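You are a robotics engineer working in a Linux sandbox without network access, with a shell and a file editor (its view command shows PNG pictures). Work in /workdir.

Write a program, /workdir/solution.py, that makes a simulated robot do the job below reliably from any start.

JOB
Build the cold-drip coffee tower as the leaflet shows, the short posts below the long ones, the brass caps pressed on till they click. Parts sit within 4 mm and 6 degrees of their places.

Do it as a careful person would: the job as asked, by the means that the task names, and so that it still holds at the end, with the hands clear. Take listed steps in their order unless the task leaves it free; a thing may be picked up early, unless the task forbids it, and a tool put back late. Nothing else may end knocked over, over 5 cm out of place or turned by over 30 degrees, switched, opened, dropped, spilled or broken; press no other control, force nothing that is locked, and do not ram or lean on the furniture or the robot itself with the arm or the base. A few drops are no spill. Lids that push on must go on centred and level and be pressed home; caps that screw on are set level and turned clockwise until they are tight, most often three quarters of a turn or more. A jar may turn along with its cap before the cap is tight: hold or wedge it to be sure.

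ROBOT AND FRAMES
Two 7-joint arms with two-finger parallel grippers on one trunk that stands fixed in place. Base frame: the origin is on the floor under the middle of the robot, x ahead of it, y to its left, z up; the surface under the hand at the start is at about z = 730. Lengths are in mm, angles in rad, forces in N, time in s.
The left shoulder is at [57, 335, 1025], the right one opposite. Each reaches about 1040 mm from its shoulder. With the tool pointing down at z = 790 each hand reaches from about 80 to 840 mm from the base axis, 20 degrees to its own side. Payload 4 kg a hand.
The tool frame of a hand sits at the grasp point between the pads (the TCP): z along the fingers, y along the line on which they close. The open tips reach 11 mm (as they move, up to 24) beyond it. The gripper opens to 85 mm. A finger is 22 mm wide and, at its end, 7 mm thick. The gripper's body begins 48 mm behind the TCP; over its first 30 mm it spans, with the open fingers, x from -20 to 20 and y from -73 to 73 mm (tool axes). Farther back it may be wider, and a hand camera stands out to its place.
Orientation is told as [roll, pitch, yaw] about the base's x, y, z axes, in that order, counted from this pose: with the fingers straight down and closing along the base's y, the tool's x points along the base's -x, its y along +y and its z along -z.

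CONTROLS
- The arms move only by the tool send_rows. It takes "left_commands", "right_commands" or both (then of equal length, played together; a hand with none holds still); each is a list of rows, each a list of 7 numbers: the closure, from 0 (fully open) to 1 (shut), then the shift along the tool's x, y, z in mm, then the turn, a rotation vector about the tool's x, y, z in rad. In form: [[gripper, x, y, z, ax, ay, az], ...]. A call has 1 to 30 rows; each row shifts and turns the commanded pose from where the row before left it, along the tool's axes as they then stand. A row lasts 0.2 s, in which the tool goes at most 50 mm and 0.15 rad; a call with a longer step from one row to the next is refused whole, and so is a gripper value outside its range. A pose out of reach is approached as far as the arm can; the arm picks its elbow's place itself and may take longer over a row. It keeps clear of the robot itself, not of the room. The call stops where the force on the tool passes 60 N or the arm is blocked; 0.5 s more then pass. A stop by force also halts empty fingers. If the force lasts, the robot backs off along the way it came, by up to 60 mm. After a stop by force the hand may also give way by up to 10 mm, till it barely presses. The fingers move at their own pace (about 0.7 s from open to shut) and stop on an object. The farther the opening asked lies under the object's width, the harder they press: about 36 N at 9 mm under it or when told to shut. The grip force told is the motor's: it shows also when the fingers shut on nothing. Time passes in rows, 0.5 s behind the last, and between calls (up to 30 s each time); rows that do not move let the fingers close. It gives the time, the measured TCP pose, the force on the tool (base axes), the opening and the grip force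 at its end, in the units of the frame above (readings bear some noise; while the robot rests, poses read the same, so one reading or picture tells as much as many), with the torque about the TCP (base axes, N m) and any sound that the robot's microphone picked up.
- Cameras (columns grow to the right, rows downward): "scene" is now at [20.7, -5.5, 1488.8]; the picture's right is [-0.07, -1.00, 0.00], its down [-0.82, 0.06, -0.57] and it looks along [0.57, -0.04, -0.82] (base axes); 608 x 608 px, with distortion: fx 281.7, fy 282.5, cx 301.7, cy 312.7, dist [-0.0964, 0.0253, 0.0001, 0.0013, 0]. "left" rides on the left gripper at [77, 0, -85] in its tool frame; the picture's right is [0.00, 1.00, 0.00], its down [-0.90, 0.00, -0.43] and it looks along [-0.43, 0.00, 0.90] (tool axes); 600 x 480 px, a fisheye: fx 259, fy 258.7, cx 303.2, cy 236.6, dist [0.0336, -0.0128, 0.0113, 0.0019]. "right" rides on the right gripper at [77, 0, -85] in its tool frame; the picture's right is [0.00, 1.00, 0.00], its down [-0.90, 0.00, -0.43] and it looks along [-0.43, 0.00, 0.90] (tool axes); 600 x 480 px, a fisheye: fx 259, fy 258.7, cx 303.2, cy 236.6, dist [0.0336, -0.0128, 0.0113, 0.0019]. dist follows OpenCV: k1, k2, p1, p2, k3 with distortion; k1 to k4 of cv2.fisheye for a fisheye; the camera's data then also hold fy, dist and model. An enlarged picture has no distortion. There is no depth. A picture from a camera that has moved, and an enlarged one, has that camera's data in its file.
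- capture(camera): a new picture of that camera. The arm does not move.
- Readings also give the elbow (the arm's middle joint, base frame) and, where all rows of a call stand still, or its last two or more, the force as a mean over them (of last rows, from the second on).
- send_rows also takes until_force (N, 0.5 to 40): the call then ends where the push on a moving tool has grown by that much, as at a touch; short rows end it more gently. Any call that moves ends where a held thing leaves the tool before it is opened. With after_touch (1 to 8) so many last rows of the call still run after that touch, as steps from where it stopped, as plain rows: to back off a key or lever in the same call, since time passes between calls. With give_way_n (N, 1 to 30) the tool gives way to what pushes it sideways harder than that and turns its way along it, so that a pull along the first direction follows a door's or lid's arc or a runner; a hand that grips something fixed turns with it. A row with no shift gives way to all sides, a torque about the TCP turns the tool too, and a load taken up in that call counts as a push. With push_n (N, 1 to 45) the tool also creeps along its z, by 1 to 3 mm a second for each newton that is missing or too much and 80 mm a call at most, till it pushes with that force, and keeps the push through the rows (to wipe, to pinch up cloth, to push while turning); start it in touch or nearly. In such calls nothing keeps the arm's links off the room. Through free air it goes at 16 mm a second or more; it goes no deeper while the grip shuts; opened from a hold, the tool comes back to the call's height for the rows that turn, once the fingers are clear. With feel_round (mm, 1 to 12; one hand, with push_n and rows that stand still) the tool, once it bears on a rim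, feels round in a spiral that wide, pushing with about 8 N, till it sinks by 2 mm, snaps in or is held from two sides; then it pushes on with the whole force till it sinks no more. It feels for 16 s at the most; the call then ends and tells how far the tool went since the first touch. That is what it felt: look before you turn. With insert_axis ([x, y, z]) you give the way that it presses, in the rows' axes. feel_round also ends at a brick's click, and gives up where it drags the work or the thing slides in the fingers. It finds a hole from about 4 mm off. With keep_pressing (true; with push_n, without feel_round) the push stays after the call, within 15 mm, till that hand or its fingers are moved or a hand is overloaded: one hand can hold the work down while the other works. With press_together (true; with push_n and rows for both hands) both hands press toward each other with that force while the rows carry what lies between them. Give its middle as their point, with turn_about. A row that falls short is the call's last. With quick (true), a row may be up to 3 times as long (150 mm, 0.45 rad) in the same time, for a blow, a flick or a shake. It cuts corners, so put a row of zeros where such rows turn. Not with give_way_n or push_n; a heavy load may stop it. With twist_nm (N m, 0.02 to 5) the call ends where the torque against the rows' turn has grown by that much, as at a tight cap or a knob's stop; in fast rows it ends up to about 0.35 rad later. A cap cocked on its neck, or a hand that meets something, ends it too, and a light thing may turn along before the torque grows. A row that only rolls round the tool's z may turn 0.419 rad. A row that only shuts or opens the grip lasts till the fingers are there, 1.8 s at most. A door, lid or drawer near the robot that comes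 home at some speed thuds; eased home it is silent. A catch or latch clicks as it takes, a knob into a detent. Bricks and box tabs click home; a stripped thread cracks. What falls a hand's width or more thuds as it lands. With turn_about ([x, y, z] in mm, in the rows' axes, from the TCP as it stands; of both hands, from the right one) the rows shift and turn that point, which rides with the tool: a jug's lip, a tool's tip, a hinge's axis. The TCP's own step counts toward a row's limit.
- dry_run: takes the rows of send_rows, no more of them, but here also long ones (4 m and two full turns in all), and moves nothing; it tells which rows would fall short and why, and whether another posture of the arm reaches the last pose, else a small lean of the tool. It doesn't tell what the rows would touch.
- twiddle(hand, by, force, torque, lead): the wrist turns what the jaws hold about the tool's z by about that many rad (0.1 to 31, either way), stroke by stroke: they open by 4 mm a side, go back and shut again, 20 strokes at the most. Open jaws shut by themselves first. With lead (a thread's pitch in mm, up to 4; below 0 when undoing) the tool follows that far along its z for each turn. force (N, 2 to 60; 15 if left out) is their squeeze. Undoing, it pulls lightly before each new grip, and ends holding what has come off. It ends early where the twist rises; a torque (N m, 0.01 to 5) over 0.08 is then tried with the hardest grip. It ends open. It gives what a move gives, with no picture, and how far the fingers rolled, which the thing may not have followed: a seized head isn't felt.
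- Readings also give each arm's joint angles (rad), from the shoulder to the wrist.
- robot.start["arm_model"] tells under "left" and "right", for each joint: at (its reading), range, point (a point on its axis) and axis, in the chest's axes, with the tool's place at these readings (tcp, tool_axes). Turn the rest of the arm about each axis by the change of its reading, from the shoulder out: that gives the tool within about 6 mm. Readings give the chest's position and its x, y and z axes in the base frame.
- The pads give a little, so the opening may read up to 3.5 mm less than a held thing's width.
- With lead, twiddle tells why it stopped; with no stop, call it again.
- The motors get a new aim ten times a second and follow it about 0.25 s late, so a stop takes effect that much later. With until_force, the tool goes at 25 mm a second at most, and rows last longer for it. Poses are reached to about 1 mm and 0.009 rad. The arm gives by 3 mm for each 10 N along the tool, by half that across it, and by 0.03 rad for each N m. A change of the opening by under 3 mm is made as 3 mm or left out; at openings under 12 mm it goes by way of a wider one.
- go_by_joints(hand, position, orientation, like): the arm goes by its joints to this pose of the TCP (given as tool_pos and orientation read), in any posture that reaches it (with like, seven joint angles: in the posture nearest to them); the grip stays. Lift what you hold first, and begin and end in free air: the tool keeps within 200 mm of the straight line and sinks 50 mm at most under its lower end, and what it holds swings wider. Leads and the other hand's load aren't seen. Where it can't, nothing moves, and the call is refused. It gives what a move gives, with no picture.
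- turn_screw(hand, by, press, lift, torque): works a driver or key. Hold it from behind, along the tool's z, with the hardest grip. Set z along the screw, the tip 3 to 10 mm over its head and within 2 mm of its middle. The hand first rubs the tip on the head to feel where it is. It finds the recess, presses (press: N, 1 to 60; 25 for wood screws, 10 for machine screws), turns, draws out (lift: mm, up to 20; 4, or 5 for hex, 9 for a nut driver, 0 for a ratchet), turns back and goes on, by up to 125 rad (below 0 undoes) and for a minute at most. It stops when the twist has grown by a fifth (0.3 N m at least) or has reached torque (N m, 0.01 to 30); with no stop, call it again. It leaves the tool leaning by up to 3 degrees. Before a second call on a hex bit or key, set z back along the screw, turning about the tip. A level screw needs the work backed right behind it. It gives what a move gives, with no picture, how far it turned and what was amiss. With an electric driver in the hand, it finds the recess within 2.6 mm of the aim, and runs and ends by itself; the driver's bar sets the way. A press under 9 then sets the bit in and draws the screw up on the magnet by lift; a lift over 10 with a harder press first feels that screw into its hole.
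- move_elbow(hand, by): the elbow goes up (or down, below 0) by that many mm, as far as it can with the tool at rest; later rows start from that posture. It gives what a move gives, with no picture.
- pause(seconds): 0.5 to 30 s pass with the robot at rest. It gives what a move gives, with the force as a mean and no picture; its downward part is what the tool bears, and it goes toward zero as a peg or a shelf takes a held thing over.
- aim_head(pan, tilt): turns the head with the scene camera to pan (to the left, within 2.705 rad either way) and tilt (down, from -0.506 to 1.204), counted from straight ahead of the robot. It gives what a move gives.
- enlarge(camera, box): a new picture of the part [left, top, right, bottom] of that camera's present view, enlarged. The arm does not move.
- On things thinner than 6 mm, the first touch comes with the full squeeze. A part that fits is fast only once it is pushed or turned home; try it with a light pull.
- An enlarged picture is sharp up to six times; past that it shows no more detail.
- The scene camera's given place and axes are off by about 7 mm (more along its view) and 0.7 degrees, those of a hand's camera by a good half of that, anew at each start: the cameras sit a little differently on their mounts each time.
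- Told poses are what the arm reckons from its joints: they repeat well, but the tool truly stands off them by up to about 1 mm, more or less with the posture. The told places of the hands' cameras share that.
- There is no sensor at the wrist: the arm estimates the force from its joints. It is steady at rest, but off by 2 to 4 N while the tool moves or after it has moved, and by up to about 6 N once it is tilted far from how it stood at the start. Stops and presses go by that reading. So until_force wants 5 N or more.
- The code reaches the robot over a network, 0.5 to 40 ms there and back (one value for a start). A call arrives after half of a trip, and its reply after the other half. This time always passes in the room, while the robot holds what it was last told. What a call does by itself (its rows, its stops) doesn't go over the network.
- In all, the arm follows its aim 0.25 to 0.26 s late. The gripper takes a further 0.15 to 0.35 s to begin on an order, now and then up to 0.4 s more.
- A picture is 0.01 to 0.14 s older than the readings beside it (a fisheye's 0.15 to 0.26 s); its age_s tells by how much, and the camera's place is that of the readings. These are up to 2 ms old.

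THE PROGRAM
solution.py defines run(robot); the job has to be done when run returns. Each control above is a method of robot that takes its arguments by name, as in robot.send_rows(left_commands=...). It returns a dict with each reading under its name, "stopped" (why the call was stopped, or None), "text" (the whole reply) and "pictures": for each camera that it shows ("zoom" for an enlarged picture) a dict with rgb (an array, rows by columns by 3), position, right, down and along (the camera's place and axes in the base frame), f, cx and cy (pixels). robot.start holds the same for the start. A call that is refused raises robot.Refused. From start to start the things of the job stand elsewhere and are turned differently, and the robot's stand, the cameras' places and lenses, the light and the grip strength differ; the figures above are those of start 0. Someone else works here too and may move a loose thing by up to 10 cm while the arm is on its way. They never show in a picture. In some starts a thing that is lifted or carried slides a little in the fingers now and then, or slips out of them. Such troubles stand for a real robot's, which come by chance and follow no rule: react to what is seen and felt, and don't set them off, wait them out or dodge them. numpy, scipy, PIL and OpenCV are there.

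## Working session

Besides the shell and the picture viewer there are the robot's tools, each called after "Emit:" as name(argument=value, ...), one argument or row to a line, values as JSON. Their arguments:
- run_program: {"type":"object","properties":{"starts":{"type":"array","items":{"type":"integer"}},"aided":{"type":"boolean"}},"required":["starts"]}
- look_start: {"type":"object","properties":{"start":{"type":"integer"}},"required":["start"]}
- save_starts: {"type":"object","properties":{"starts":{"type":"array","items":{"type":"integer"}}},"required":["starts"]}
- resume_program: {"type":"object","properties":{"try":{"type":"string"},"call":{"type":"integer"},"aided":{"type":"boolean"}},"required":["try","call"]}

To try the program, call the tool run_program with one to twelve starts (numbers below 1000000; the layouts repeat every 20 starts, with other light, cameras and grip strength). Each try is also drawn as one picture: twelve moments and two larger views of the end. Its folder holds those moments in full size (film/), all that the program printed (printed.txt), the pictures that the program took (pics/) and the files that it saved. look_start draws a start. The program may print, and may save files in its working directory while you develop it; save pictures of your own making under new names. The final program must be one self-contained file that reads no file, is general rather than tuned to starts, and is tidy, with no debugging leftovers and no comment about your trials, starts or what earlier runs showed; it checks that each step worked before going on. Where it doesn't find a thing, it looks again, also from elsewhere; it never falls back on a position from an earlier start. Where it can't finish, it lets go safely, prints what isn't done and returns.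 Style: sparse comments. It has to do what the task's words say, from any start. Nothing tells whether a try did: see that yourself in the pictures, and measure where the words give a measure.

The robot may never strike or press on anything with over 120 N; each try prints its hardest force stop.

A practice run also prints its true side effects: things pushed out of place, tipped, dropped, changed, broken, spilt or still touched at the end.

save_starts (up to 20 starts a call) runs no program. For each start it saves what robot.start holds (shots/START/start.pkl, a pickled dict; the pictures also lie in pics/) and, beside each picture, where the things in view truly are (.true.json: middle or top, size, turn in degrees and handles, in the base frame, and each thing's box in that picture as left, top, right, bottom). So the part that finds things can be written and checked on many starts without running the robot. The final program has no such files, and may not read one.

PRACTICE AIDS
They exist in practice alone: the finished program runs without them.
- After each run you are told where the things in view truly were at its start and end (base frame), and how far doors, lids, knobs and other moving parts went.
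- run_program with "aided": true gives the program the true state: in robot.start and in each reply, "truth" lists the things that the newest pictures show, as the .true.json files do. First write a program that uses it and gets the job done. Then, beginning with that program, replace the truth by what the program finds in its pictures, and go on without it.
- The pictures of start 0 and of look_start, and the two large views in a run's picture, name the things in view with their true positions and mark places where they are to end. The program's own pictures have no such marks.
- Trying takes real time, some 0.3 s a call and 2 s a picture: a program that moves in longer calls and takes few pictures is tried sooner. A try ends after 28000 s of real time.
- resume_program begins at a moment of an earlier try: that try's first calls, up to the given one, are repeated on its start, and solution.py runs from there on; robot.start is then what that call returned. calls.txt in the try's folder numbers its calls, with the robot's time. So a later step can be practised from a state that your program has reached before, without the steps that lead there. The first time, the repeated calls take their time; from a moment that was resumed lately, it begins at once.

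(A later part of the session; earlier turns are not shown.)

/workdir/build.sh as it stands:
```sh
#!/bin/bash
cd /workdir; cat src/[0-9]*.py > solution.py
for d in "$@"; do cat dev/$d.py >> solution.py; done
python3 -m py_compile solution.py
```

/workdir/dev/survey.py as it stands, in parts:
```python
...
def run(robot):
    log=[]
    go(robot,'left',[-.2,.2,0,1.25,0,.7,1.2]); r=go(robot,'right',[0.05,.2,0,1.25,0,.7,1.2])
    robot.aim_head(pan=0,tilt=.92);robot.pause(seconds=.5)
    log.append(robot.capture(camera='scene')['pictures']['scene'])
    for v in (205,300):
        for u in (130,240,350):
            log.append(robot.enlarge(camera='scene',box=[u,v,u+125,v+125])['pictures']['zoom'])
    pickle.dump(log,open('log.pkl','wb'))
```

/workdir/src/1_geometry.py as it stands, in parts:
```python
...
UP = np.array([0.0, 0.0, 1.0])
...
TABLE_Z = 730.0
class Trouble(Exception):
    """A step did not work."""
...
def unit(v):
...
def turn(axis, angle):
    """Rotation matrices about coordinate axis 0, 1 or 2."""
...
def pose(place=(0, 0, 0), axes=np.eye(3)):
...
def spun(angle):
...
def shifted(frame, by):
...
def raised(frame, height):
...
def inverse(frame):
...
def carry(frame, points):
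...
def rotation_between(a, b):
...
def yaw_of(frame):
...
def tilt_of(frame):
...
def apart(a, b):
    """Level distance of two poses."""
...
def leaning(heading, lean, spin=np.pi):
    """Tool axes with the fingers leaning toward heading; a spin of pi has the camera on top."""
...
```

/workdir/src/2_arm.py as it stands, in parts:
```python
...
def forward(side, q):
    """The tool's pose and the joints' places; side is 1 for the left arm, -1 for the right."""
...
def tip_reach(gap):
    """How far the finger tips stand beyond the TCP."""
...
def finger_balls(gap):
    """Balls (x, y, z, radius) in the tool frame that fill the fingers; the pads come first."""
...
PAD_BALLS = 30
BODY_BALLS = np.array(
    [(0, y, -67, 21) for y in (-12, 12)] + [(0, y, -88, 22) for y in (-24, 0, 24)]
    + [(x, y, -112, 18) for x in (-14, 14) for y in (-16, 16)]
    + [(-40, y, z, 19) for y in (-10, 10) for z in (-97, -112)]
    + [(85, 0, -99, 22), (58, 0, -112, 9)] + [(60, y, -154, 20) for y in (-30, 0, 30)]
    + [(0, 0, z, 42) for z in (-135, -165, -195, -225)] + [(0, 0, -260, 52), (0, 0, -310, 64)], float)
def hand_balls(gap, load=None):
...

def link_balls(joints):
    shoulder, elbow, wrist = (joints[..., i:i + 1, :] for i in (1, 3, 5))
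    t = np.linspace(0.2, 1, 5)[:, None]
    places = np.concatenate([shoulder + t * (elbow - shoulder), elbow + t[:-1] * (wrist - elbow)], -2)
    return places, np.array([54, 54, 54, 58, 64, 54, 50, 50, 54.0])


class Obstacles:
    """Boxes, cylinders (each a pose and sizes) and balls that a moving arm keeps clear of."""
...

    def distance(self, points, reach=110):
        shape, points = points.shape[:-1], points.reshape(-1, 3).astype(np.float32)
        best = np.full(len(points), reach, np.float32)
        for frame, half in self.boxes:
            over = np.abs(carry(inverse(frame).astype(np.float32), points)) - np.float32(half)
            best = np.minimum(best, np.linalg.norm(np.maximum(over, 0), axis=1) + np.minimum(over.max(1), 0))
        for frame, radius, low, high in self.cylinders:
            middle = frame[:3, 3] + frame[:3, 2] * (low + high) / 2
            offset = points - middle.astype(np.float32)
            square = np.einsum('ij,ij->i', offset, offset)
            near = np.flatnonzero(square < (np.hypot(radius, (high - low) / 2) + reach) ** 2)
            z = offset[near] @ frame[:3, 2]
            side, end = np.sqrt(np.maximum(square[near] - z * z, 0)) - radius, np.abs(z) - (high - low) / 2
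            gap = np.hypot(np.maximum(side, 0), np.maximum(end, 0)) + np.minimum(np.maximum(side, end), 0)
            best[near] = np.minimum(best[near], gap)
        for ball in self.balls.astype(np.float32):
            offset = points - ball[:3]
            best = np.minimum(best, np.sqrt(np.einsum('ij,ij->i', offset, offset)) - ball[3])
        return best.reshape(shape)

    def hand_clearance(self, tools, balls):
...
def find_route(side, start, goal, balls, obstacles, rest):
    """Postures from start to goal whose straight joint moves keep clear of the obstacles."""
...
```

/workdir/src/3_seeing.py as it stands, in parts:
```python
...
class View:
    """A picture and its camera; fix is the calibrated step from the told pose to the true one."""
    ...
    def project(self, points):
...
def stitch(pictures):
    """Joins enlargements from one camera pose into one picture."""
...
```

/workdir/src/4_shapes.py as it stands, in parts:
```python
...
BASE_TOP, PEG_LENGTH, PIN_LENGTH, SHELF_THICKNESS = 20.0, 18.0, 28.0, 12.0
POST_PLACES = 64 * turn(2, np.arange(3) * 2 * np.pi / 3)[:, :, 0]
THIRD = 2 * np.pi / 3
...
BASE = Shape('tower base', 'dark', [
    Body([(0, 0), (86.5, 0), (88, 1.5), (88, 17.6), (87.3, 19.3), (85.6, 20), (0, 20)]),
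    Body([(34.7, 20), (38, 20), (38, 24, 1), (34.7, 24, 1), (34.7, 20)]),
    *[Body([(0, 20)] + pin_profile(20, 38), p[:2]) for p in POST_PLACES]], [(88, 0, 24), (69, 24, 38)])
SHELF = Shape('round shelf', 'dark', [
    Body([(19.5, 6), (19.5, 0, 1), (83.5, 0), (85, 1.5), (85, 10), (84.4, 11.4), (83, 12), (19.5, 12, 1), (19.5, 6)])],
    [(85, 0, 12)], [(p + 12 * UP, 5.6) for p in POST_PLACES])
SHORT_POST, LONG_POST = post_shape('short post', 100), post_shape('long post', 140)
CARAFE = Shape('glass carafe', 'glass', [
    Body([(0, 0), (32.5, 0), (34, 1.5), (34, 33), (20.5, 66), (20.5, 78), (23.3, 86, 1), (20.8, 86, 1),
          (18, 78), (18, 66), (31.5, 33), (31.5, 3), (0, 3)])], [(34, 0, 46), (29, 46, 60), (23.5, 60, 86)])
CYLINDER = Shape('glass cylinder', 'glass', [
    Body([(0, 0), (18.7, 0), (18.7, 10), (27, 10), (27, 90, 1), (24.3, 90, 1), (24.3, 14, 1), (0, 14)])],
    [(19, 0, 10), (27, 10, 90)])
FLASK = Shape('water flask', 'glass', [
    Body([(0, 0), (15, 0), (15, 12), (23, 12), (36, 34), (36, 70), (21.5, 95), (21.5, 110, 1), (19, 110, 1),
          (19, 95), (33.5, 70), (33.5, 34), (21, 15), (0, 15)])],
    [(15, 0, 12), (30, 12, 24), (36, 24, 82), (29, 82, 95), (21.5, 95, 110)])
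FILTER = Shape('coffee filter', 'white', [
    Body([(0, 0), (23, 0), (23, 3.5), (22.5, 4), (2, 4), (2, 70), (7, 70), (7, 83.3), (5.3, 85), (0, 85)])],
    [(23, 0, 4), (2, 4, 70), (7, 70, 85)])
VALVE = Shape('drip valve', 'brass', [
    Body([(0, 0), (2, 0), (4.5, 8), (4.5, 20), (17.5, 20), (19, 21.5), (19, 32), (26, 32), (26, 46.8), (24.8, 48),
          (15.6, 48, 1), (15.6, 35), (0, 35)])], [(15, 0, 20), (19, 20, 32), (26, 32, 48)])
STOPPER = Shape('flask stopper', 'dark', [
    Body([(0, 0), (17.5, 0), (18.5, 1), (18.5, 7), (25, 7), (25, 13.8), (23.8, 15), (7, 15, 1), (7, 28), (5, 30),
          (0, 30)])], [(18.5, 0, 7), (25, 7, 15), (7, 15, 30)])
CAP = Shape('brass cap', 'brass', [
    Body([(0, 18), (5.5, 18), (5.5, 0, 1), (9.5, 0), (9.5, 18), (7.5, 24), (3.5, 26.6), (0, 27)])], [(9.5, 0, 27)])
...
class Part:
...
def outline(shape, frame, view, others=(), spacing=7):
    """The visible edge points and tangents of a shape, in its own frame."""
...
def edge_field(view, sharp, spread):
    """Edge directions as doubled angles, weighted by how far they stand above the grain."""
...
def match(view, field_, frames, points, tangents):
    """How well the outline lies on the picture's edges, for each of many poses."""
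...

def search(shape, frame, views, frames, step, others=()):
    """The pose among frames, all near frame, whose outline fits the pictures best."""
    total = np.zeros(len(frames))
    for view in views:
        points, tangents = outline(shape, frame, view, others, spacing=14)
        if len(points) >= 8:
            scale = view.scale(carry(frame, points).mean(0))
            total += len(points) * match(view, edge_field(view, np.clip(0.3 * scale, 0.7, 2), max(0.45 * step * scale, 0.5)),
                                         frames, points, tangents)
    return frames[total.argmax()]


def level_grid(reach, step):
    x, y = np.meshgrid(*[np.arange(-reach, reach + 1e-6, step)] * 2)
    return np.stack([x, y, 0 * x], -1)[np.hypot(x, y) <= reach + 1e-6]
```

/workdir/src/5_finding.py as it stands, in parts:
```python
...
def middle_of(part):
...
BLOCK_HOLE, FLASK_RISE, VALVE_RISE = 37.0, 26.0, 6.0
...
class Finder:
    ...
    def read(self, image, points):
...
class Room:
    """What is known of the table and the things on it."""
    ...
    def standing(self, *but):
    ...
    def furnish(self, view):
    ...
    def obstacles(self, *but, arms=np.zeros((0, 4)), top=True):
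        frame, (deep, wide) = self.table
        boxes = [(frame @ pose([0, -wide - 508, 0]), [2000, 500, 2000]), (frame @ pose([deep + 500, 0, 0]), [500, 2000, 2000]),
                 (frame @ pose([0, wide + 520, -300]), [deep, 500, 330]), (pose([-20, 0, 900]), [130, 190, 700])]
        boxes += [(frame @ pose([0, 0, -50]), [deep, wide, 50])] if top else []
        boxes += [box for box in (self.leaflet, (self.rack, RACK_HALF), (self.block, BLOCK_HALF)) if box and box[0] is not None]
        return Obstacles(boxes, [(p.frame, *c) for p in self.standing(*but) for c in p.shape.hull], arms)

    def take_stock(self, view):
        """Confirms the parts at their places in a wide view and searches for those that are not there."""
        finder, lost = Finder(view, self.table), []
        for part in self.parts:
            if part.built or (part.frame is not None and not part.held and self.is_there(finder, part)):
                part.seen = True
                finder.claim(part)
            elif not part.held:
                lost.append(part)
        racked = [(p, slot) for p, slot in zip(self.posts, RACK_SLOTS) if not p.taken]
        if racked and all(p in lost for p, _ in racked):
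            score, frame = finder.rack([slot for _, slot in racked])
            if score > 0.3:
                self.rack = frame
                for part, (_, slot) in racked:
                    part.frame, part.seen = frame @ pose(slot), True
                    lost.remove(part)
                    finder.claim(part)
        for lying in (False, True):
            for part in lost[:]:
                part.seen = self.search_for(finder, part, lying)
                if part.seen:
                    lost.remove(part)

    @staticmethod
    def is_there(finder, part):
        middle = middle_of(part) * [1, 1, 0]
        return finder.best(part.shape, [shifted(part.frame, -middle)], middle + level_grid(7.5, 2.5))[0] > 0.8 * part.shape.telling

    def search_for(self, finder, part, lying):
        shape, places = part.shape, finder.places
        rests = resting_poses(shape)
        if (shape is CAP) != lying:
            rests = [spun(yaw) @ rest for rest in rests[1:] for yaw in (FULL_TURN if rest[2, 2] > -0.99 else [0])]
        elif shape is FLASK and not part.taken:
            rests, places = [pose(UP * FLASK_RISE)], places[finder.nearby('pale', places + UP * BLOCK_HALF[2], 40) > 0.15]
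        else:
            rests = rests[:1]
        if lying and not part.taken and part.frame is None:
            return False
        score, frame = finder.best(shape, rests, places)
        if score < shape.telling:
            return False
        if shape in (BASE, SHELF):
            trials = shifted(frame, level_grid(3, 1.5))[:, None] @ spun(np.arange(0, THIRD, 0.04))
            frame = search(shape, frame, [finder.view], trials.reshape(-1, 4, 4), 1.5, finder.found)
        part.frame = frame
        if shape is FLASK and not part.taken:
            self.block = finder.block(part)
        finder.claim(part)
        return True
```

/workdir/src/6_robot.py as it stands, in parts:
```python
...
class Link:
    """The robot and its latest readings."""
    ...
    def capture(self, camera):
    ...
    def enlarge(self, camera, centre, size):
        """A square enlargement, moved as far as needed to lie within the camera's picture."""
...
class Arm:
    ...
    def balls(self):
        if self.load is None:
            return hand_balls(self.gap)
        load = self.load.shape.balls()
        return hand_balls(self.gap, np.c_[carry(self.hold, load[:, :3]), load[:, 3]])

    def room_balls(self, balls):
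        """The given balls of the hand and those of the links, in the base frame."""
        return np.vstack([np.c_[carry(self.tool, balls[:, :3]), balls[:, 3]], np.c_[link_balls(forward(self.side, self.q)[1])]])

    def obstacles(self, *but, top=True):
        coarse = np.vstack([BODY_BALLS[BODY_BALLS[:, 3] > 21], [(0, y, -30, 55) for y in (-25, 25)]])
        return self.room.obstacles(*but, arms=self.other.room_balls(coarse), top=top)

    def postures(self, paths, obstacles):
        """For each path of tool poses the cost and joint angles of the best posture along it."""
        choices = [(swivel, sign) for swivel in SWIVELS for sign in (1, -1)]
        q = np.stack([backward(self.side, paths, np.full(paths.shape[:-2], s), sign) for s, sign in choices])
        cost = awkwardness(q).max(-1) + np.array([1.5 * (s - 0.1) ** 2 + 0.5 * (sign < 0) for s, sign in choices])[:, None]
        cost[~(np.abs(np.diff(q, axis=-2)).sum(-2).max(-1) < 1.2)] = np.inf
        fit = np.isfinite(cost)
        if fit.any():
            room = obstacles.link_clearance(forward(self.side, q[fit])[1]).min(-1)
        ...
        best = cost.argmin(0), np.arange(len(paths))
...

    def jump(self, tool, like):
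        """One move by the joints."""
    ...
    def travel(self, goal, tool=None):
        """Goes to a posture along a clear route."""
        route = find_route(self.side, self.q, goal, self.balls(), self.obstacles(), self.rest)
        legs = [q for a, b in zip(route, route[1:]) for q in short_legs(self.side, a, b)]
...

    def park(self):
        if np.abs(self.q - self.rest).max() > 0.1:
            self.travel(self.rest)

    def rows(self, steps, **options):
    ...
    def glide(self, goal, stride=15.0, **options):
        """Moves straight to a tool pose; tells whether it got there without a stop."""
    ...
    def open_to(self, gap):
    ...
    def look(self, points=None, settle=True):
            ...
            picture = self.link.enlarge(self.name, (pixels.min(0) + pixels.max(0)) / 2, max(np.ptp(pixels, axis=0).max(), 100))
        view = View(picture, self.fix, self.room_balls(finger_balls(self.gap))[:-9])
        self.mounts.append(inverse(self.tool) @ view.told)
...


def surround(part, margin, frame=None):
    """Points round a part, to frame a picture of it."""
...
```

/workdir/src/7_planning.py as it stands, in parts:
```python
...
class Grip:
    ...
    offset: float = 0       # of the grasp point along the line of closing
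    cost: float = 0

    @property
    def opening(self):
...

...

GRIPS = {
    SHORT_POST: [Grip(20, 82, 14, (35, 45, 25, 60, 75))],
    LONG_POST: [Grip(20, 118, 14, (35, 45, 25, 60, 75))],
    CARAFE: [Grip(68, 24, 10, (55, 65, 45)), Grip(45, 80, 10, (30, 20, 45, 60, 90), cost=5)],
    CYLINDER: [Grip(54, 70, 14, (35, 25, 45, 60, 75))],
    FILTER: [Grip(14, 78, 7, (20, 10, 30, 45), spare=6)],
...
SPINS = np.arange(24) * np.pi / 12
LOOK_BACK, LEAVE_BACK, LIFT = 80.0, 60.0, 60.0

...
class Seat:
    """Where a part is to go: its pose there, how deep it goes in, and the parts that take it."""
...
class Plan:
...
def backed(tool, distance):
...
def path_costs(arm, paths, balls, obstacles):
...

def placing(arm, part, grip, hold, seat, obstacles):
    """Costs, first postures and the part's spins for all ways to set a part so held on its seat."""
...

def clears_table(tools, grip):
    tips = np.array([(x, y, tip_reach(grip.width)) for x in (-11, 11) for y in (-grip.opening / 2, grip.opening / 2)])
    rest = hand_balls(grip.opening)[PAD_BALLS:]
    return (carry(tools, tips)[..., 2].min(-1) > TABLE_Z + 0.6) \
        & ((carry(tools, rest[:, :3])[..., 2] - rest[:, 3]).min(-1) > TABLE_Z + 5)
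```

```bash
cd /workdir; python3 - <<'E'
import re
s=open('src/4_shapes.py').read()
s=s.replace("[(88, 0, 24), (69, 24, 38)])","[(88, 0, 24)])")
a=s.index('def search(');b=s.index('def level_grid')
s=s[:a]+'''def search(shape, frames, shifts, views, step, others=()):
    """The score and pose of the outline that fits best, among all the frames moved by all the shifts."""
    fields, found = [], []
    for view in views:
        scale = view.scale(frames[0][:3, 3])
        fields.append(edge_field(view, np.clip(0.3 * scale, 0.7, 2), max(0.45 * step * scale, 0.5)))
    for frame in frames:
        trials, total, count = shifted(frame, shifts), np.zeros(len(shifts)), 8
        for view, edges in zip(views, fields):
            points, tangents = outline(shape, frame, view, others, spacing=12)
            if len(points) >= 8:
                total, count = total + len(points) * match(view, edges, trials, points, tangents), count + len(points)
        found.append((total.max() / count, trials[total.argmax()]))
    return max(found, key=lambda f: f[0])


'''+s[b:]
open('src/4_shapes.py','w').write(s)
s=open('src/5_finding.py').read()
s=s.replace("""            trials = shifted(frame, level_grid(3, 1.5))[:, None] @ spun(np.arange(0, THIRD, 0.04))
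            frame = search(shape, frame, [finder.view], trials.reshape(-1, 4, 4), 1.5, finder.found)
""","""            frame = search(shape, frame @ spun(np.arange(0, THIRD, 0.04)), level_grid(3, 1.5), [finder.view], 1.5, finder.found)[1]
""")
s=s.replace("""        return Obstacles(boxes, [(p.frame, *c) for p in self.standing(*but) for c in p.shape.hull], arms)""",
"""        cylinders = [(p.frame, *c) for p in self.standing(*but) for c in p.shape.hull]
        if self.base.frame is not None:
            cylinders += [(self.base.frame @ pose(place), 5, 0, BASE_TOP + PEG_LENGTH) for place in POST_PLACES]
        return Obstacles(boxes, cylinders, arms)""")
s=s.replace("""                if part.seen:
                    lost.remove(part)
""","""                if part.seen:
                    lost.remove(part)
        self.seat_valve()

    def seat_valve(self):
        \"\"\"A valve next to the flask stands in the block's second hole.\"\"\"
        valve, flask = (next(p for p in self.parts if p.shape is shape) for shape in (VALVE, FLASK))
        if all(p.frame is not None and not p.taken for p in (valve, flask)) and apart(valve.frame, flask.frame) < 86:
            x, y = flask.frame[:2, 3] - valve.frame[:2, 3]
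            self.block = pose([*(valve.frame + flask.frame)[:2, 3] / 2, TABLE_Z], turn(2, np.arctan2(y, x)))
            valve.frame = pose([*valve.frame[:2, 3], TABLE_Z + VALVE_RISE])
""")
open('src/5_finding.py','w').write(s)
s=open('src/6_robot.py').read()
a=s.index('    def room_balls');b=s.index('    def postures')
s=s[:a]+'''    def obstacles(self, *but, top=True):
        """The room and the other arm in its rest posture."""
        tool, joints = forward(self.other.side, self.other.rest)
        hand = np.vstack([BODY_BALLS[BODY_BALLS[:, 3] > 21], [(0, y, -30, 55) for y in (-25, 25)]])
        return self.room.obstacles(*but, arms=np.vstack([moved_balls(tool, hand), np.c_[link_balls(joints)]]), top=top)

'''+s[b:]
s=s.replace('''        if self.load is None:
            return hand_balls(self.gap)
        load = self.load.shape.balls()
        return hand_balls(self.gap, np.c_[carry(self.hold, load[:, :3]), load[:, 3]])
''','''        return hand_balls(self.gap, self.load and moved_balls(self.hold, self.load.shape.balls()))
''')
s=s.replace("self.room_balls(finger_balls(self.gap))[:-9]","moved_balls(self.tool, finger_balls(self.gap))")
s=s.replace('''        route = find_route(''','''        self.other.park()
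        route = find_route(''')
s=s.replace('''        if np.abs(self.q - self.rest).max() > 0.1:
            self.travel(self.rest)
''','''        if np.abs(self.q - self.rest).max() > 0.15:
            self.follow(self.rest)
''')
s=s.replace('''        self.other.park()
        route = find_route(''','''        self.other.park()
        self.follow(goal, tool)

    def follow(self, goal, tool=None):
        route = find_route(''')
open('src/6_robot.py','w').write(s)
s=open('src/2_arm.py').read()
s=s.replace('''def link_balls''','''def moved_balls(frame, balls):
    return np.c_[carry(frame, balls[:, :3]), balls[:, 3]]


def link_balls''')
open('src/2_arm.py','w').write(s)
s=open('src/7_planning.py').read()
s=s[:s.index('def placing')]+'''def clears_table(tools, grip):
    tips = np.array([(x, y, tip_reach(grip.width)) for x in (-11, 11) for y in (-grip.opening / 2, grip.opening / 2)])
    rest = hand_balls(grip.opening)[PAD_BALLS:]
    return (carry(tools, tips)[..., 2].min(-1) > TABLE_Z + 0.6) \\
        & ((carry(tools, rest[:, :3])[..., 2] - rest[:, 3]).min(-1) > TABLE_Z + 5)


def taking(arm, part, grip, on_part):
    """Costs and first postures for taking a part with the tool at these poses on it."""
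    tools = part.frame @ on_part
    paths = np.stack([backed(tools, LOOK_BACK), backed(tools, LOOK_BACK / 3), tools,
                      raised(tools, LIFT / 3), raised(tools, LIFT)], 1)
    cost, q = path_costs(arm, paths, hand_balls(grip.opening), arm.obstacles(part, top=False))
    return np.where(clears_table(tools, grip), cost, np.inf), q


def placing(arm, part, grip, hold, seat):
    """Costs, first postures and the part's spins for all ways to set a part so held on its seat."""
    spins = SPINS[::8] if part.shape is SHELF else SPINS
    tools = seat.frame @ spun(spins) @ inverse(hold)
    paths = np.stack([raised(tools, seat.depth + HOVER), raised(tools, seat.depth / 2), tools,
                      backed(tools, LEAVE_BACK / 3), backed(tools, LEAVE_BACK)], 1)
    obstacles = arm.obstacles(part, *[taker for taker in seat.takers if taker.shape is not BASE], top=False)
    return *path_costs(arm, paths, hand_balls(grip.opening), obstacles), spins


def plan_move(arms, part, seat):
    """The best way to take a part where it stands and set it on its seat."""
    plans = []
    for arm in arms:
        across = max(0, -arm.side * part.frame[1, 3]) / 60
        for grip in GRIPS[part.shape]:
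            for rank, lean in enumerate(grip.leans):
                for spin in (np.pi, 0):
                    on_part = spun(SPINS) @ grip.tool(lean, spin)
                    first, q = taking(arm, part, grip, on_part)
                    if np.isfinite(first).any():
                        kinds = on_part[:8 if part.shape is SHELF else 1]
                        second = [placing(arm, part, grip, inverse(tool), seat)[0].min() for tool in kinds]
                        cost = first + np.resize(second, len(SPINS)) + grip.cost + 0.5 * rank + across
                        plans += [Plan(cost[k], first[k], arm, grip, on_part[k], q[k]) for k in np.flatnonzero(cost < np.inf)]
    if not plans:
        raise Trouble(f'no hand can take the {part.shape.name} there')
    return min(plans, key=lambda plan: plan.cost)
'''
s=s.replace("LOOK_BACK, LEAVE_BACK, LIFT = 80.0, 60.0, 60.0","LOOK_BACK, LEAVE_BACK, LIFT, HOVER = 80.0, 60.0, 60.0, 22.0")
s=s.replace("    cost: float\n    arm","    cost: float\n    taking_cost: float\n    arm")
open('src/7_planning.py','w').write(s)
E
cat > src/8_building.py <<'E'
# ---------------------------------------------------------------- building

# The views of the base that calibrate a hand's camera: change of heading, lean, spin, distance.
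CALIBRATION_VIEWS = [(0, 0.55, 1, 230), (0, 0.35, 1, 130), (0, 0.3, 0.5, 150), (0, 0.3, 1.5, 150), (-0.6, 0.65, 1, 150)]
HAND_CAMERA_SIGMAS, SCENE_CAMERA_SIGMAS = np.repeat([3.0, 0.006], 3), np.repeat([7.0, 0.012], 3)


def turned_about_middle(part, angles):
    middle = middle_of(part)
    return pose(middle) @ spun(angles) @ pose(-middle) @ part.frame


class Builder:
    def __init__(self, robot):
        self.link, self.room = Link(robot), Room()
        self.arms = left, right = [Arm(self.link, name, self.room) for name in ('left', 'right')]
        left.other, right.other = right, left
        self.scene_fix = np.zeros(6)

    # ---- looking

    def scene_view(self):
        """The whole table, joined from enlargements by the head's camera."""
        self.link.call('aim_head', pan=0, tilt=0.92)
        self.link.call('pause', seconds=0.5)
        self.overview = whole = View(self.link.capture('scene'), self.scene_fix)
        if self.room.table is None:
            self.room.furnish(whole)
        frame, (deep, wide) = self.room.table
        corners = [(x, y, z) for x in (-deep, 0.7 * deep) for y in (-wide, wide) for z in (0, 60)]
        pixels = whole.project(carry(frame, np.array(corners)))
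        size, low, high = 0.44 * whole.picture['f'], pixels.min(0) - 4, pixels.max(0) + 4
        u, v = (np.linspace(a + size / 2, b - size / 2, int((b - a) / (0.92 * size)) + 1) for a, b in zip(low, high))
        return View(stitch([self.link.enlarge('scene', np.array([a, b]), size) for a in u for b in v]), self.scene_fix)

    def locate(self, part, views, reach, sigmas=(2, 2, 0.3, 0, 0, 0.05), anew=True):
        """A part's pose in close views, looked for within reach of where it is thought to be."""
        shape, others, lying = part.shape, self.room.standing(part), tilt_of(part.frame) > 0.3
        frames = turned_about_middle(part, np.array([0, 0.16, -0.16, 0.32, -0.32]) if lying and anew else np.zeros(1))
        if shape is CAP and lying and anew:
            frames = np.concatenate([frames, turned_about_middle(part, np.pi + np.array([0, 0.16, -0.16, 0.32, -0.32]))])
        frame = search(shape, frames, level_grid(reach, 1.5), views, 1.5, others)[1]
        if shape in (BASE, SHELF) and anew:
            frame = search(shape, frame @ spun(np.arange(-1.05, 1.05, 0.03)), level_grid(1.5, 1.5), views, 1.5, others)[1]
        sigmas = np.multiply(sigmas, [1, 1, 1, 1, 1, lying or shape in (BASE, SHELF)])
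        return refine(shape, frame, views, sigmas, pose(middle_of(Part(shape, frame))), others)

    def calibrate_hand(self, arm):
        """Finds how the hand's camera sits, from views of the base and the shelves."""
        base = self.room.base
        targets, sightings = [p for p in self.room.standing() if p.shape in (BASE, SHELF)], []
        for swing, lean, spin, distance in CALIBRATION_VIEWS:
            x, y = base.frame[:2, 3] - [59, arm.side * 335]
            axes = leaning(np.arctan2(y, x) + arm.side * swing, lean, spin * np.pi)
            tools = raised(backed(pose(base.frame[:3, 3] + 40 * UP, axes), distance), np.arange(0, 150, 15.0))
            obstacles = arm.obstacles()
            cost, q = arm.postures(tools[:, None], obstacles)
            fit = np.flatnonzero((cost < 12) & (obstacles.hand_clearance(tools, arm.balls()) > (45 if sightings else 75)))
            if not len(fit):
                continue
            arm.travel(q[fit[0], 0])
            for part in targets:
                if np.dot(unit(part.frame[:3, 3] - arm.tool[:3, 3]), (arm.tool @ arm.mount)[:3, 2]) > 0.55:
                    view = arm.look(surround(part, 15 if sightings else 35), settle=part is base)
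                    known = any(part is s[1] for s in sightings)
                    frame, share = self.locate(part, [view], 12 if known else 40, (3, 3, 3, 0.01, 0.01, 0.05), not known)
                    if share > 0.4:
                        part.frame = part.frame if known else pose([*frame[:2, 3], TABLE_Z], turn(2, yaw_of(frame)))
                        sightings.append((view, part, frame))
        if sum(part is base for _, part, _ in sightings) < 3:
            raise Trouble(f'the {arm.name} camera did not get enough views of the base')
        arm.fix, frames, error = calibrate(sightings, HAND_CAMERA_SIGMAS, 10)
        for part, frame in frames.items():
            part.frame = frame
        arm.calibrated = True
        return error

    def get_ready(self):
        for arm in self.arms:
            arm.jump(forward(arm.side, arm.rest)[0], arm.rest)
        view, room = self.scene_view(), self.room
        room.take_stock(view)
        if room.base.frame is None:
            raise Trouble('the base is not in sight')
        anchors = [p for p in room.standing() if p.shape in (BASE, SHELF)]
        sightings = [(view, p, self.locate(p, [view], 3, (3, 3, 0, 0, 0, 0.05), anew=False)[0]) for p in anchors]
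        first = {p: p.frame for p in anchors}
        self.calibrate_hand(self.arms[0])
        sightings = [(v, p, seen @ spun(THIRD * np.round(yaw_of(inverse(seen) @ p.frame) / THIRD)))
                     for v, p, seen in sightings if p.frame is not first[p]]
        self.scene_fix = calibrate(sightings, SCENE_CAMERA_SIGMAS, 0.01)[0]
        for part in room.standing(*[s[1] for s in sightings]):
            part.frame = None
        room.furnish(View(self.overview.picture, self.scene_fix))
        room.take_stock(View(view.picture, self.scene_fix))
        self.calibrate_hand(self.arms[1])

    # ---- handling

    def take(self, part, seat):
        for _ in range(3):
            plan, planned = plan_move(self.arms, part, seat), part.frame
            arm, grip = plan.arm, plan.grip
            arm.opening = grip.opening
            arm.travel(plan.posture)
            arm.open_to(grip.opening)
            views = [arm.look(surround(part, 25))]
            frame, share = self.locate(part, views, 15)
            if share < 0.25:
                raise Trouble(f'the {part.shape.name} is not where it was')
            part.frame = frame
            if np.linalg.norm(rotation_between(planned, frame)) < 0.25 \
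                    and taking(arm, part, grip, plan.on_part[None])[0][0] < plan.taking_cost + 5:
                break
        arm.glide(backed(part.frame @ plan.on_part, 25))
        views.append(arm.look(surround(part, 8)))
        part.frame, share = self.locate(part, views[1:], 3, anew=False)
        if not arm.glide(part.frame @ plan.on_part, 6, until_force=8):
            raise Trouble(f'the hand met something on its way to the {part.shape.name}')
        arm.open_to(grip.width - 12)
        view = arm.look(surround(part, 8))
        if abs(arm.gap - grip.width) > 6:
            raise Trouble(f'the fingers did not close on the {part.shape.name}')
        arm.load, arm.hold, part.held, part.taken = part, inverse(view.tool) @ part.frame, True, True
        self.check_hold(arm, view)
        arm.glide(raised(arm.aim, LIFT), 8)
        self.check_hold(arm, arm.look(surround(part, 8, arm.tool @ arm.hold)))
        return plan

    def check_hold(self, arm, view):
        """Measures how the part sits in the fingers."""
        frame, share = refine(arm.load.shape, view.tool @ arm.hold, [view], (1.5, 1, 1.5, 0.01, 0.03, 0.01), view.tool)
        arm.hold = inverse(view.tool) @ frame
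        return share

    def set_down(self, plan, seat):
        arm, part = plan.arm, plan.arm.load
        cost, q, spins = placing(arm, part, plan.grip, arm.hold, seat)
        k = (cost + 0.5 * np.abs(q - arm.q).max(1)).argsort()[0]
        goal = seat.frame @ spun(spins[k])
        arm.travel(q[k], raised(goal, seat.depth + HOVER) @ inverse(arm.hold))
        view = arm.look(np.vstack([surround(part, 10, arm.tool @ arm.hold), surround(part, 10, goal)]))
        self.check_hold(arm, view)
        takers = [refine(t.shape, t.frame, [view], (1, 1, 0.3, 0, 0, 0), others=[*self.room.standing(t), Part(part.shape, view.tool @ arm.hold)])
                  for t in seat.takers]
        arm.jump(raised(goal, seat.depth + 4) @ inverse(arm.hold), arm.q)
        arm.look(np.vstack([surround(part, 10, arm.tool @ arm.hold), surround(part, 10, goal)]))
        arm.glide(raised(goal, -4) @ inverse(arm.hold), 3, until_force=7)
        left = (arm.tool @ arm.hold)[2, 3] - goal[2, 3]
        if left > 2.5:
            raise Trouble(f'the {part.shape.name} stuck {left:.1f} mm above its seat')
        arm.open_to(plan.grip.opening)
        part.frame, part.held, part.built, arm.load = goal, False, True, None
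        arm.glide(backed(arm.aim, LEAVE_BACK), 10)
        part.frame, share = refine(part.shape, goal, [arm.look(surround(part, 10))], (1, 1, 0.5, 0.003, 0.003, 0), others=self.room.standing(part))

    def seat_for(self, step):
        shape, height, depth, place, takers = STEPS[step]
        base = self.room.base.frame
        posts = POST_PLACES[np.argsort(-carry(base, POST_PLACES)[:, 0])]
        frame = base @ pose(UP * height + (0 if place is None else posts[place]))
        return Seat(frame, depth, [self.built[k] if k >= 0 else self.room.base for k in takers])

    def do_step(self, step):
        seat = self.seat_for(step)
        part = next(p for p in self.room.standing() if p.shape is STEPS[step][0] and not p.built)
        self.set_down(self.take(part, seat), seat)
        self.built[step] = part


# The leaflet's steps: part, height of its foot over the table, how deep it goes in, which post place, the steps that take it.
STEPS = [(CARAFE, 20, 4, None, [-1]), *[(SHORT_POST, 20, 18, k, [-1]) for k in range(3)], (SHELF, 120, 28, None, [1, 2, 3]),
         (CYLINDER, 122, 10, None, [4]), (FILTER, 136, 76, None, [5]), *[(LONG_POST, 132, 16, k, [1 + k]) for k in range(3)],
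         (SHELF, 272, 28, None, [7, 8, 9]), *[(CAP, 284, 16, k, [7 + k]) for k in range(3)],
         (VALVE, 252, 32, None, [10]), (FLASK, 288, 12, None, [14]), (STOPPER, 391, 7, None, [15])]
E
cat > dev/trace.py <<'E'


# ================= development harness
import pickle, time, sys, traceback, os
from PIL import Image
np.set_printoptions(precision=2, suppress=True, linewidth=200)
LOG = open('log.txt', 'w'); N = [0]; VIEWS = []
def say(*a): print(*a, file=LOG, flush=True)
_call = Link.call
def call(self, control, **k):
    r = _call(self, control, **k); N[0] += 1
    if control in ('send_rows', 'go_by_joints'):
        h = k.get('hand') or ('left' if 'left_commands' in k else 'right')
        rows = k.get(h + '_commands'); opts = {a: b for a, b in k.items() if a not in ('hand', 'position', 'orientation', 'like') and 'commands' not in a}
        extra = [l for l in r['text'].split('\n') if any(w in l.lower() for w in ('sound', 'heard', 'click', 'felt', 'thud', 'left the', 'slid'))]
        say('  #%d t%.0f' % (N[0], r['clock']), h[0], ('rows%d %s %s' % (len(rows), np.sum(rows, 0)[1:4].round(1), opts or '')) if rows else 'joints',
            'at', np.array(r[h + '_tool_pos']), 'F', np.array(r[h + '_ft_force']), 'gap', r[h + '_finger_gap'], 'g', r[h + '_grasp_force'], r['stopped'] or '', extra or '')
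    return r
Link.call = call
_look = Arm.look
def look(self, *a, **k):
    v = _look(self, *a, **k); v.n = N[0]; p = dict(v.picture)
    p['rgb'] = cv2.imencode('.jpg', p['rgb'], [cv2.IMWRITE_JPEG_QUALITY, 92])[1]
    with open('views.pkl', 'ab') as f:
        pickle.dump(dict(n=N[0], arm=self.name, pic=p, fix=self.fix, balls=np.float32(v.balls), tool=v.tool, gap=self.gap, load=self.load and self.load.shape.name, hold=self.hold,
                         parts=[(q.shape.name, q.frame) for q in self.room.standing()]), f)
    return v
Arm.look = look
_refine = refine
def refine(shape, frame, views, sigmas, *a, **k):
    f, share = _refine(shape, frame, views, sigmas, *a, **k)
    say('    fit', [getattr(v, 'n', 0) for v in views], shape.name, f[:3, 3], 'moved', f[:3, 3] - frame[:3, 3], 'rot', np.degrees(frame[:3, :3] @ rotation_between(frame, f)).round(1), 'share %.2f' % share)
    with open('fits.pkl', 'ab') as g: pickle.dump(([getattr(v, 'n', 0) for v in views], shape.name, frame, f, share), g)
    return f, share
_calibrate = calibrate
def calibrate(*a):
    r = _calibrate(*a); say('CAL', r[0][:3], np.degrees(r[0][3:]), 'err %.2f' % r[2], len(a[0]), [(p.shape.name, f[:2, 3], round(np.degrees(yaw_of(f)), 1)) for p, f in r[1].items()]); return r
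calibrate = calibrate
_plan_move = plan_move
def plan_move(arms, part, *a, **k):
    p = _plan_move(arms, part, *a, **k); T = part.frame @ p.on_part
    say('PLAN', part.shape.name, part.frame[:3, 3].round(), p.arm.name, 'cost %.1f w%d lean %d head %d' % (p.cost, p.grip.width, round(np.degrees(np.arccos(-p.on_part[2, 2]))), np.degrees(np.arctan2(T[1, 2], T[0, 2]))), p.posture)
    return p
SHAPES = {s.name: s for s in (BASE, SHELF, SHORT_POST, LONG_POST, CARAFE, CYLINDER, FLASK, FILTER, VALVE, STOPPER, CAP)}
CLASSES = {}
def save(b, name):
    class P(pickle.Pickler):
        def persistent_id(s, o):
            if isinstance(o, Shape): return ('shape', o.name)
            if o is b.link: return ('link', 0)
            if isinstance(o, View): return ('none', 0)
            if isinstance(o, type) and globals().get(o.__name__) is o and o.__module__ == Part.__module__: return ('class', o.__name__)
    with open('state_%s.pkl' % name, 'wb') as f: P(f).dump((N[0], b))
    say('STATE', name, 'call', N[0])
def load(robot, path):
    link = Link.__new__(Link); link.robot = robot; link.now = dict(robot.start)
    link.cameras = pickle.load(open(os.path.dirname(path) + '/cameras.pkl', 'rb'))
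    class U(pickle.Unpickler):
        def persistent_load(s, i): return {'shape': lambda: SHAPES[i[1]], 'link': lambda: link, 'none': lambda: None, 'class': lambda: globals()[i[1]]}[i[0]]()
    N[0], b = U(open(path, 'rb')).load(); pickle.dump(link.cameras, open('cameras.pkl', 'wb'))
    return b
E
cat > dev/steps.py <<'E'
RESUME = None
def run(robot):
    try:
        if RESUME: b, first = load(robot, RESUME[0]), RESUME[1]
        else:
            b, first = Builder(robot), 0; b.built = {}
            pickle.dump(b.link.cameras, open('cameras.pkl', 'wb')); b.get_ready()
        for step in range(first, 5):
            save(b, step); b.do_step(step)
    except Exception: traceback.print_exc(file=sys.stdout); traceback.print_exc(file=LOG); LOG.flush()
E
./build.sh trace steps; echo ok
```

```text
ok
```

Emit:
run_program(
  starts=[0],
  aided=true,
)

```text
start 0: the program ran to its end; ended at 11 s after 11 calls; force stops 0; side effects: none; picture: runs/008_start0/film.png
truly, at the start (base frame, mm): tower base middle [640.0, -45.0, 749.0], turned -90.0 degrees; glass carafe middle [494.0, -209.0, 773.0], turned -103.0 degrees; short post middle [478.0, 220.0, 808.0], turned -84.0 degrees; short post middle [484.0, 160.0, 808.0], turned -84.0 degrees; short post middle [491.0, 100.0, 808.0], turned -84.0 degrees; round shelf middle [705.0, 170.0, 736.0], turned -75.0 degrees; long post middle [537.0, 226.0, 828.0], turned -84.0 degrees; long post middle [544.0, 166.0, 828.0], turned -84.0 degrees; long post middle [551.0, 107.0, 828.0], turned -84.0 degrees; round shelf middle [678.0, -253.0, 736.0], turned -112.0 degrees; glass cylinder middle [480.0, -60.0, 775.0], turned 80.0 degrees; coffee filter middle [631.0, -492.0, 772.0], turned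 -9.0 degrees; drip valve middle [506.0, -307.0, 754.0], turned -166.0 degrees; water flask middle [687.0, -415.0, 811.0], turned -90.0 degrees; flask stopper middle [507.0, -396.0, 745.0], turned 8.0 degrees; brass cap middle [704.0, 313.0, 739.0], turned 169.0 degrees
truly, at the end (base frame, mm): tower base middle [640.0, -45.0, 749.0], turned -90.0 degrees; glass carafe middle [494.0, -209.0, 773.0], turned -103.0 degrees; short post middle [478.0, 220.0, 808.0], turned -84.0 degrees; short post middle [484.0, 160.0, 808.0], turned -84.0 degrees; short post middle [491.0, 100.0, 808.0], turned -84.0 degrees; round shelf middle [705.0, 170.0, 736.0], turned -75.0 degrees; long post middle [537.0, 226.0, 828.0], turned -84.0 degrees; long post middle [544.0, 166.0, 828.0], turned -84.0 degrees; long post middle [551.0, 107.0, 828.0], turned -84.0 degrees; round shelf middle [678.0, -253.0, 736.0], turned -112.0 degrees; glass cylinder middle [480.0, -60.0, 775.0], turned 80.0 degrees; coffee filter middle [631.0, -492.0, 772.0], turned -9.0 degrees; drip valve middle [506.0, -307.0, 754.0], turned -166.0 degrees; water flask middle [687.0, -415.0, 811.0], turned -90.0 degrees; flask stopper middle [507.0, -396.0, 745.0], turned 8.0 degrees; brass cap middle [704.0, 313.0, 739.0], turned 169.0 degrees
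Traceback (most recent call last):
  File "solution.py", line 1427, in run
    pickle.dump(b.link.cameras, open('cameras.pkl', 'wb')); b.get_ready()
                                                            ~~~~~~~~~~~^^
  File "solution.py", line 1272, in get_ready
    self.calibrate_hand(self.arms[0])
    ~~~~~~~~~~~~~~~~~~~^^^^^^^^^^^^^^
  File "solution.py", line 1255, in calibrate_hand
    raise Trouble(f'the {arm.name} camera did not get enough views of the base')
<run_path>.Trouble: the left camera did not get enough views of the base
```

```bash
cd /workdir; sed -i 's/def distance(self, points, reach=110)/def distance(self, points, reach=145)/' src/2_arm.py; ./build.sh trace steps; wc -l solution.py
```

```text
1430 solution.py
```

Emit:
run_program(
  starts=[0],
  aided=true,
)

```text
start 0: the program ran to its end; ended at 127 s after 78 calls; force stops 0; side effects: drip carafe is still touched; picture: runs/009_start0/film.png
truly, at the start (base frame, mm): tower base middle [640.0, -45.0, 749.0], turned -90.0 degrees; glass carafe middle [494.0, -209.0, 773.0], turned -103.0 degrees; short post middle [478.0, 220.0, 808.0], turned -84.0 degrees; short post middle [484.0, 160.0, 808.0], turned -84.0 degrees; short post middle [491.0, 100.0, 808.0], turned -84.0 degrees; round shelf middle [705.0, 170.0, 736.0], turned -75.0 degrees; long post middle [537.0, 226.0, 828.0], turned -84.0 degrees; long post middle [544.0, 166.0, 828.0], turned -84.0 degrees; long post middle [551.0, 107.0, 828.0], turned -84.0 degrees; round shelf middle [678.0, -253.0, 736.0], turned -112.0 degrees; glass cylinder middle [480.0, -60.0, 775.0], turned 80.0 degrees; coffee filter middle [631.0, -492.0, 772.0], turned -9.0 degrees; drip valve middle [506.0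, -307.0, 754.0], turned -166.0 degrees; water flask middle [687.0, -415.0, 811.0], turned -90.0 degrees; flask stopper middle [507.0, -396.0, 745.0], turned 8.0 degrees; brass cap middle [704.0, 313.0, 739.0], turned 169.0 degrees
truly, at the end (base frame, mm): tower base middle [640.0, -45.0, 749.0], turned -90.0 degrees; glass carafe middle [641.0, -45.0, 793.0], turned -134.0 degrees; short post middle [478.0, 220.0, 808.0], turned -84.0 degrees; short post middle [484.0, 160.0, 808.0], turned -84.0 degrees; short post middle [491.0, 100.0, 808.0], turned -84.0 degrees; round shelf middle [705.0, 170.0, 736.0], turned -75.0 degrees; long post middle [537.0, 226.0, 828.0], turned -84.0 degrees; long post middle [544.0, 166.0, 828.0], turned -84.0 degrees; long post middle [551.0, 107.0, 828.0], turned -84.0 degrees; round shelf middle [678.0, -253.0, 736.0], turned -112.0 degrees; glass cylinder middle [480.0, -60.0, 775.0], turned 80.0 degrees; coffee filter middle [631.0, -492.0, 772.0], turned -9.0 degrees; drip valve middle [506.0, -307.0, 754.0], turned -166.0 degrees; water flask middle [687.0, -415.0, 811.0], turned -90.0 degrees; flask stopper middle [507.0, -396.0, 745.0], turned 8.0 degrees; brass cap middle [704.0, 313.0, 739.0], turned 169.0 degrees
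Traceback (most recent call last):
  File "solution.py", line 1429, in run
    save(b, step); b.do_step(step)
                   ~~~~~~~~~^^^^^^
  File "solution.py", line 1351, in do_step
    self.set_down(self.take(part, seat), seat)
    ~~~~~~~~~~~~~^^^^^^^^^^^^^^^^^^^^^^^^^^^^^
  File "solution.py", line 1335, in set_down
    raise Trouble(f'the {part.shape.name} stuck {left:.1f} mm above its seat')
<run_path>.Trouble: the glass carafe stuck 3.0 mm above its seat
```

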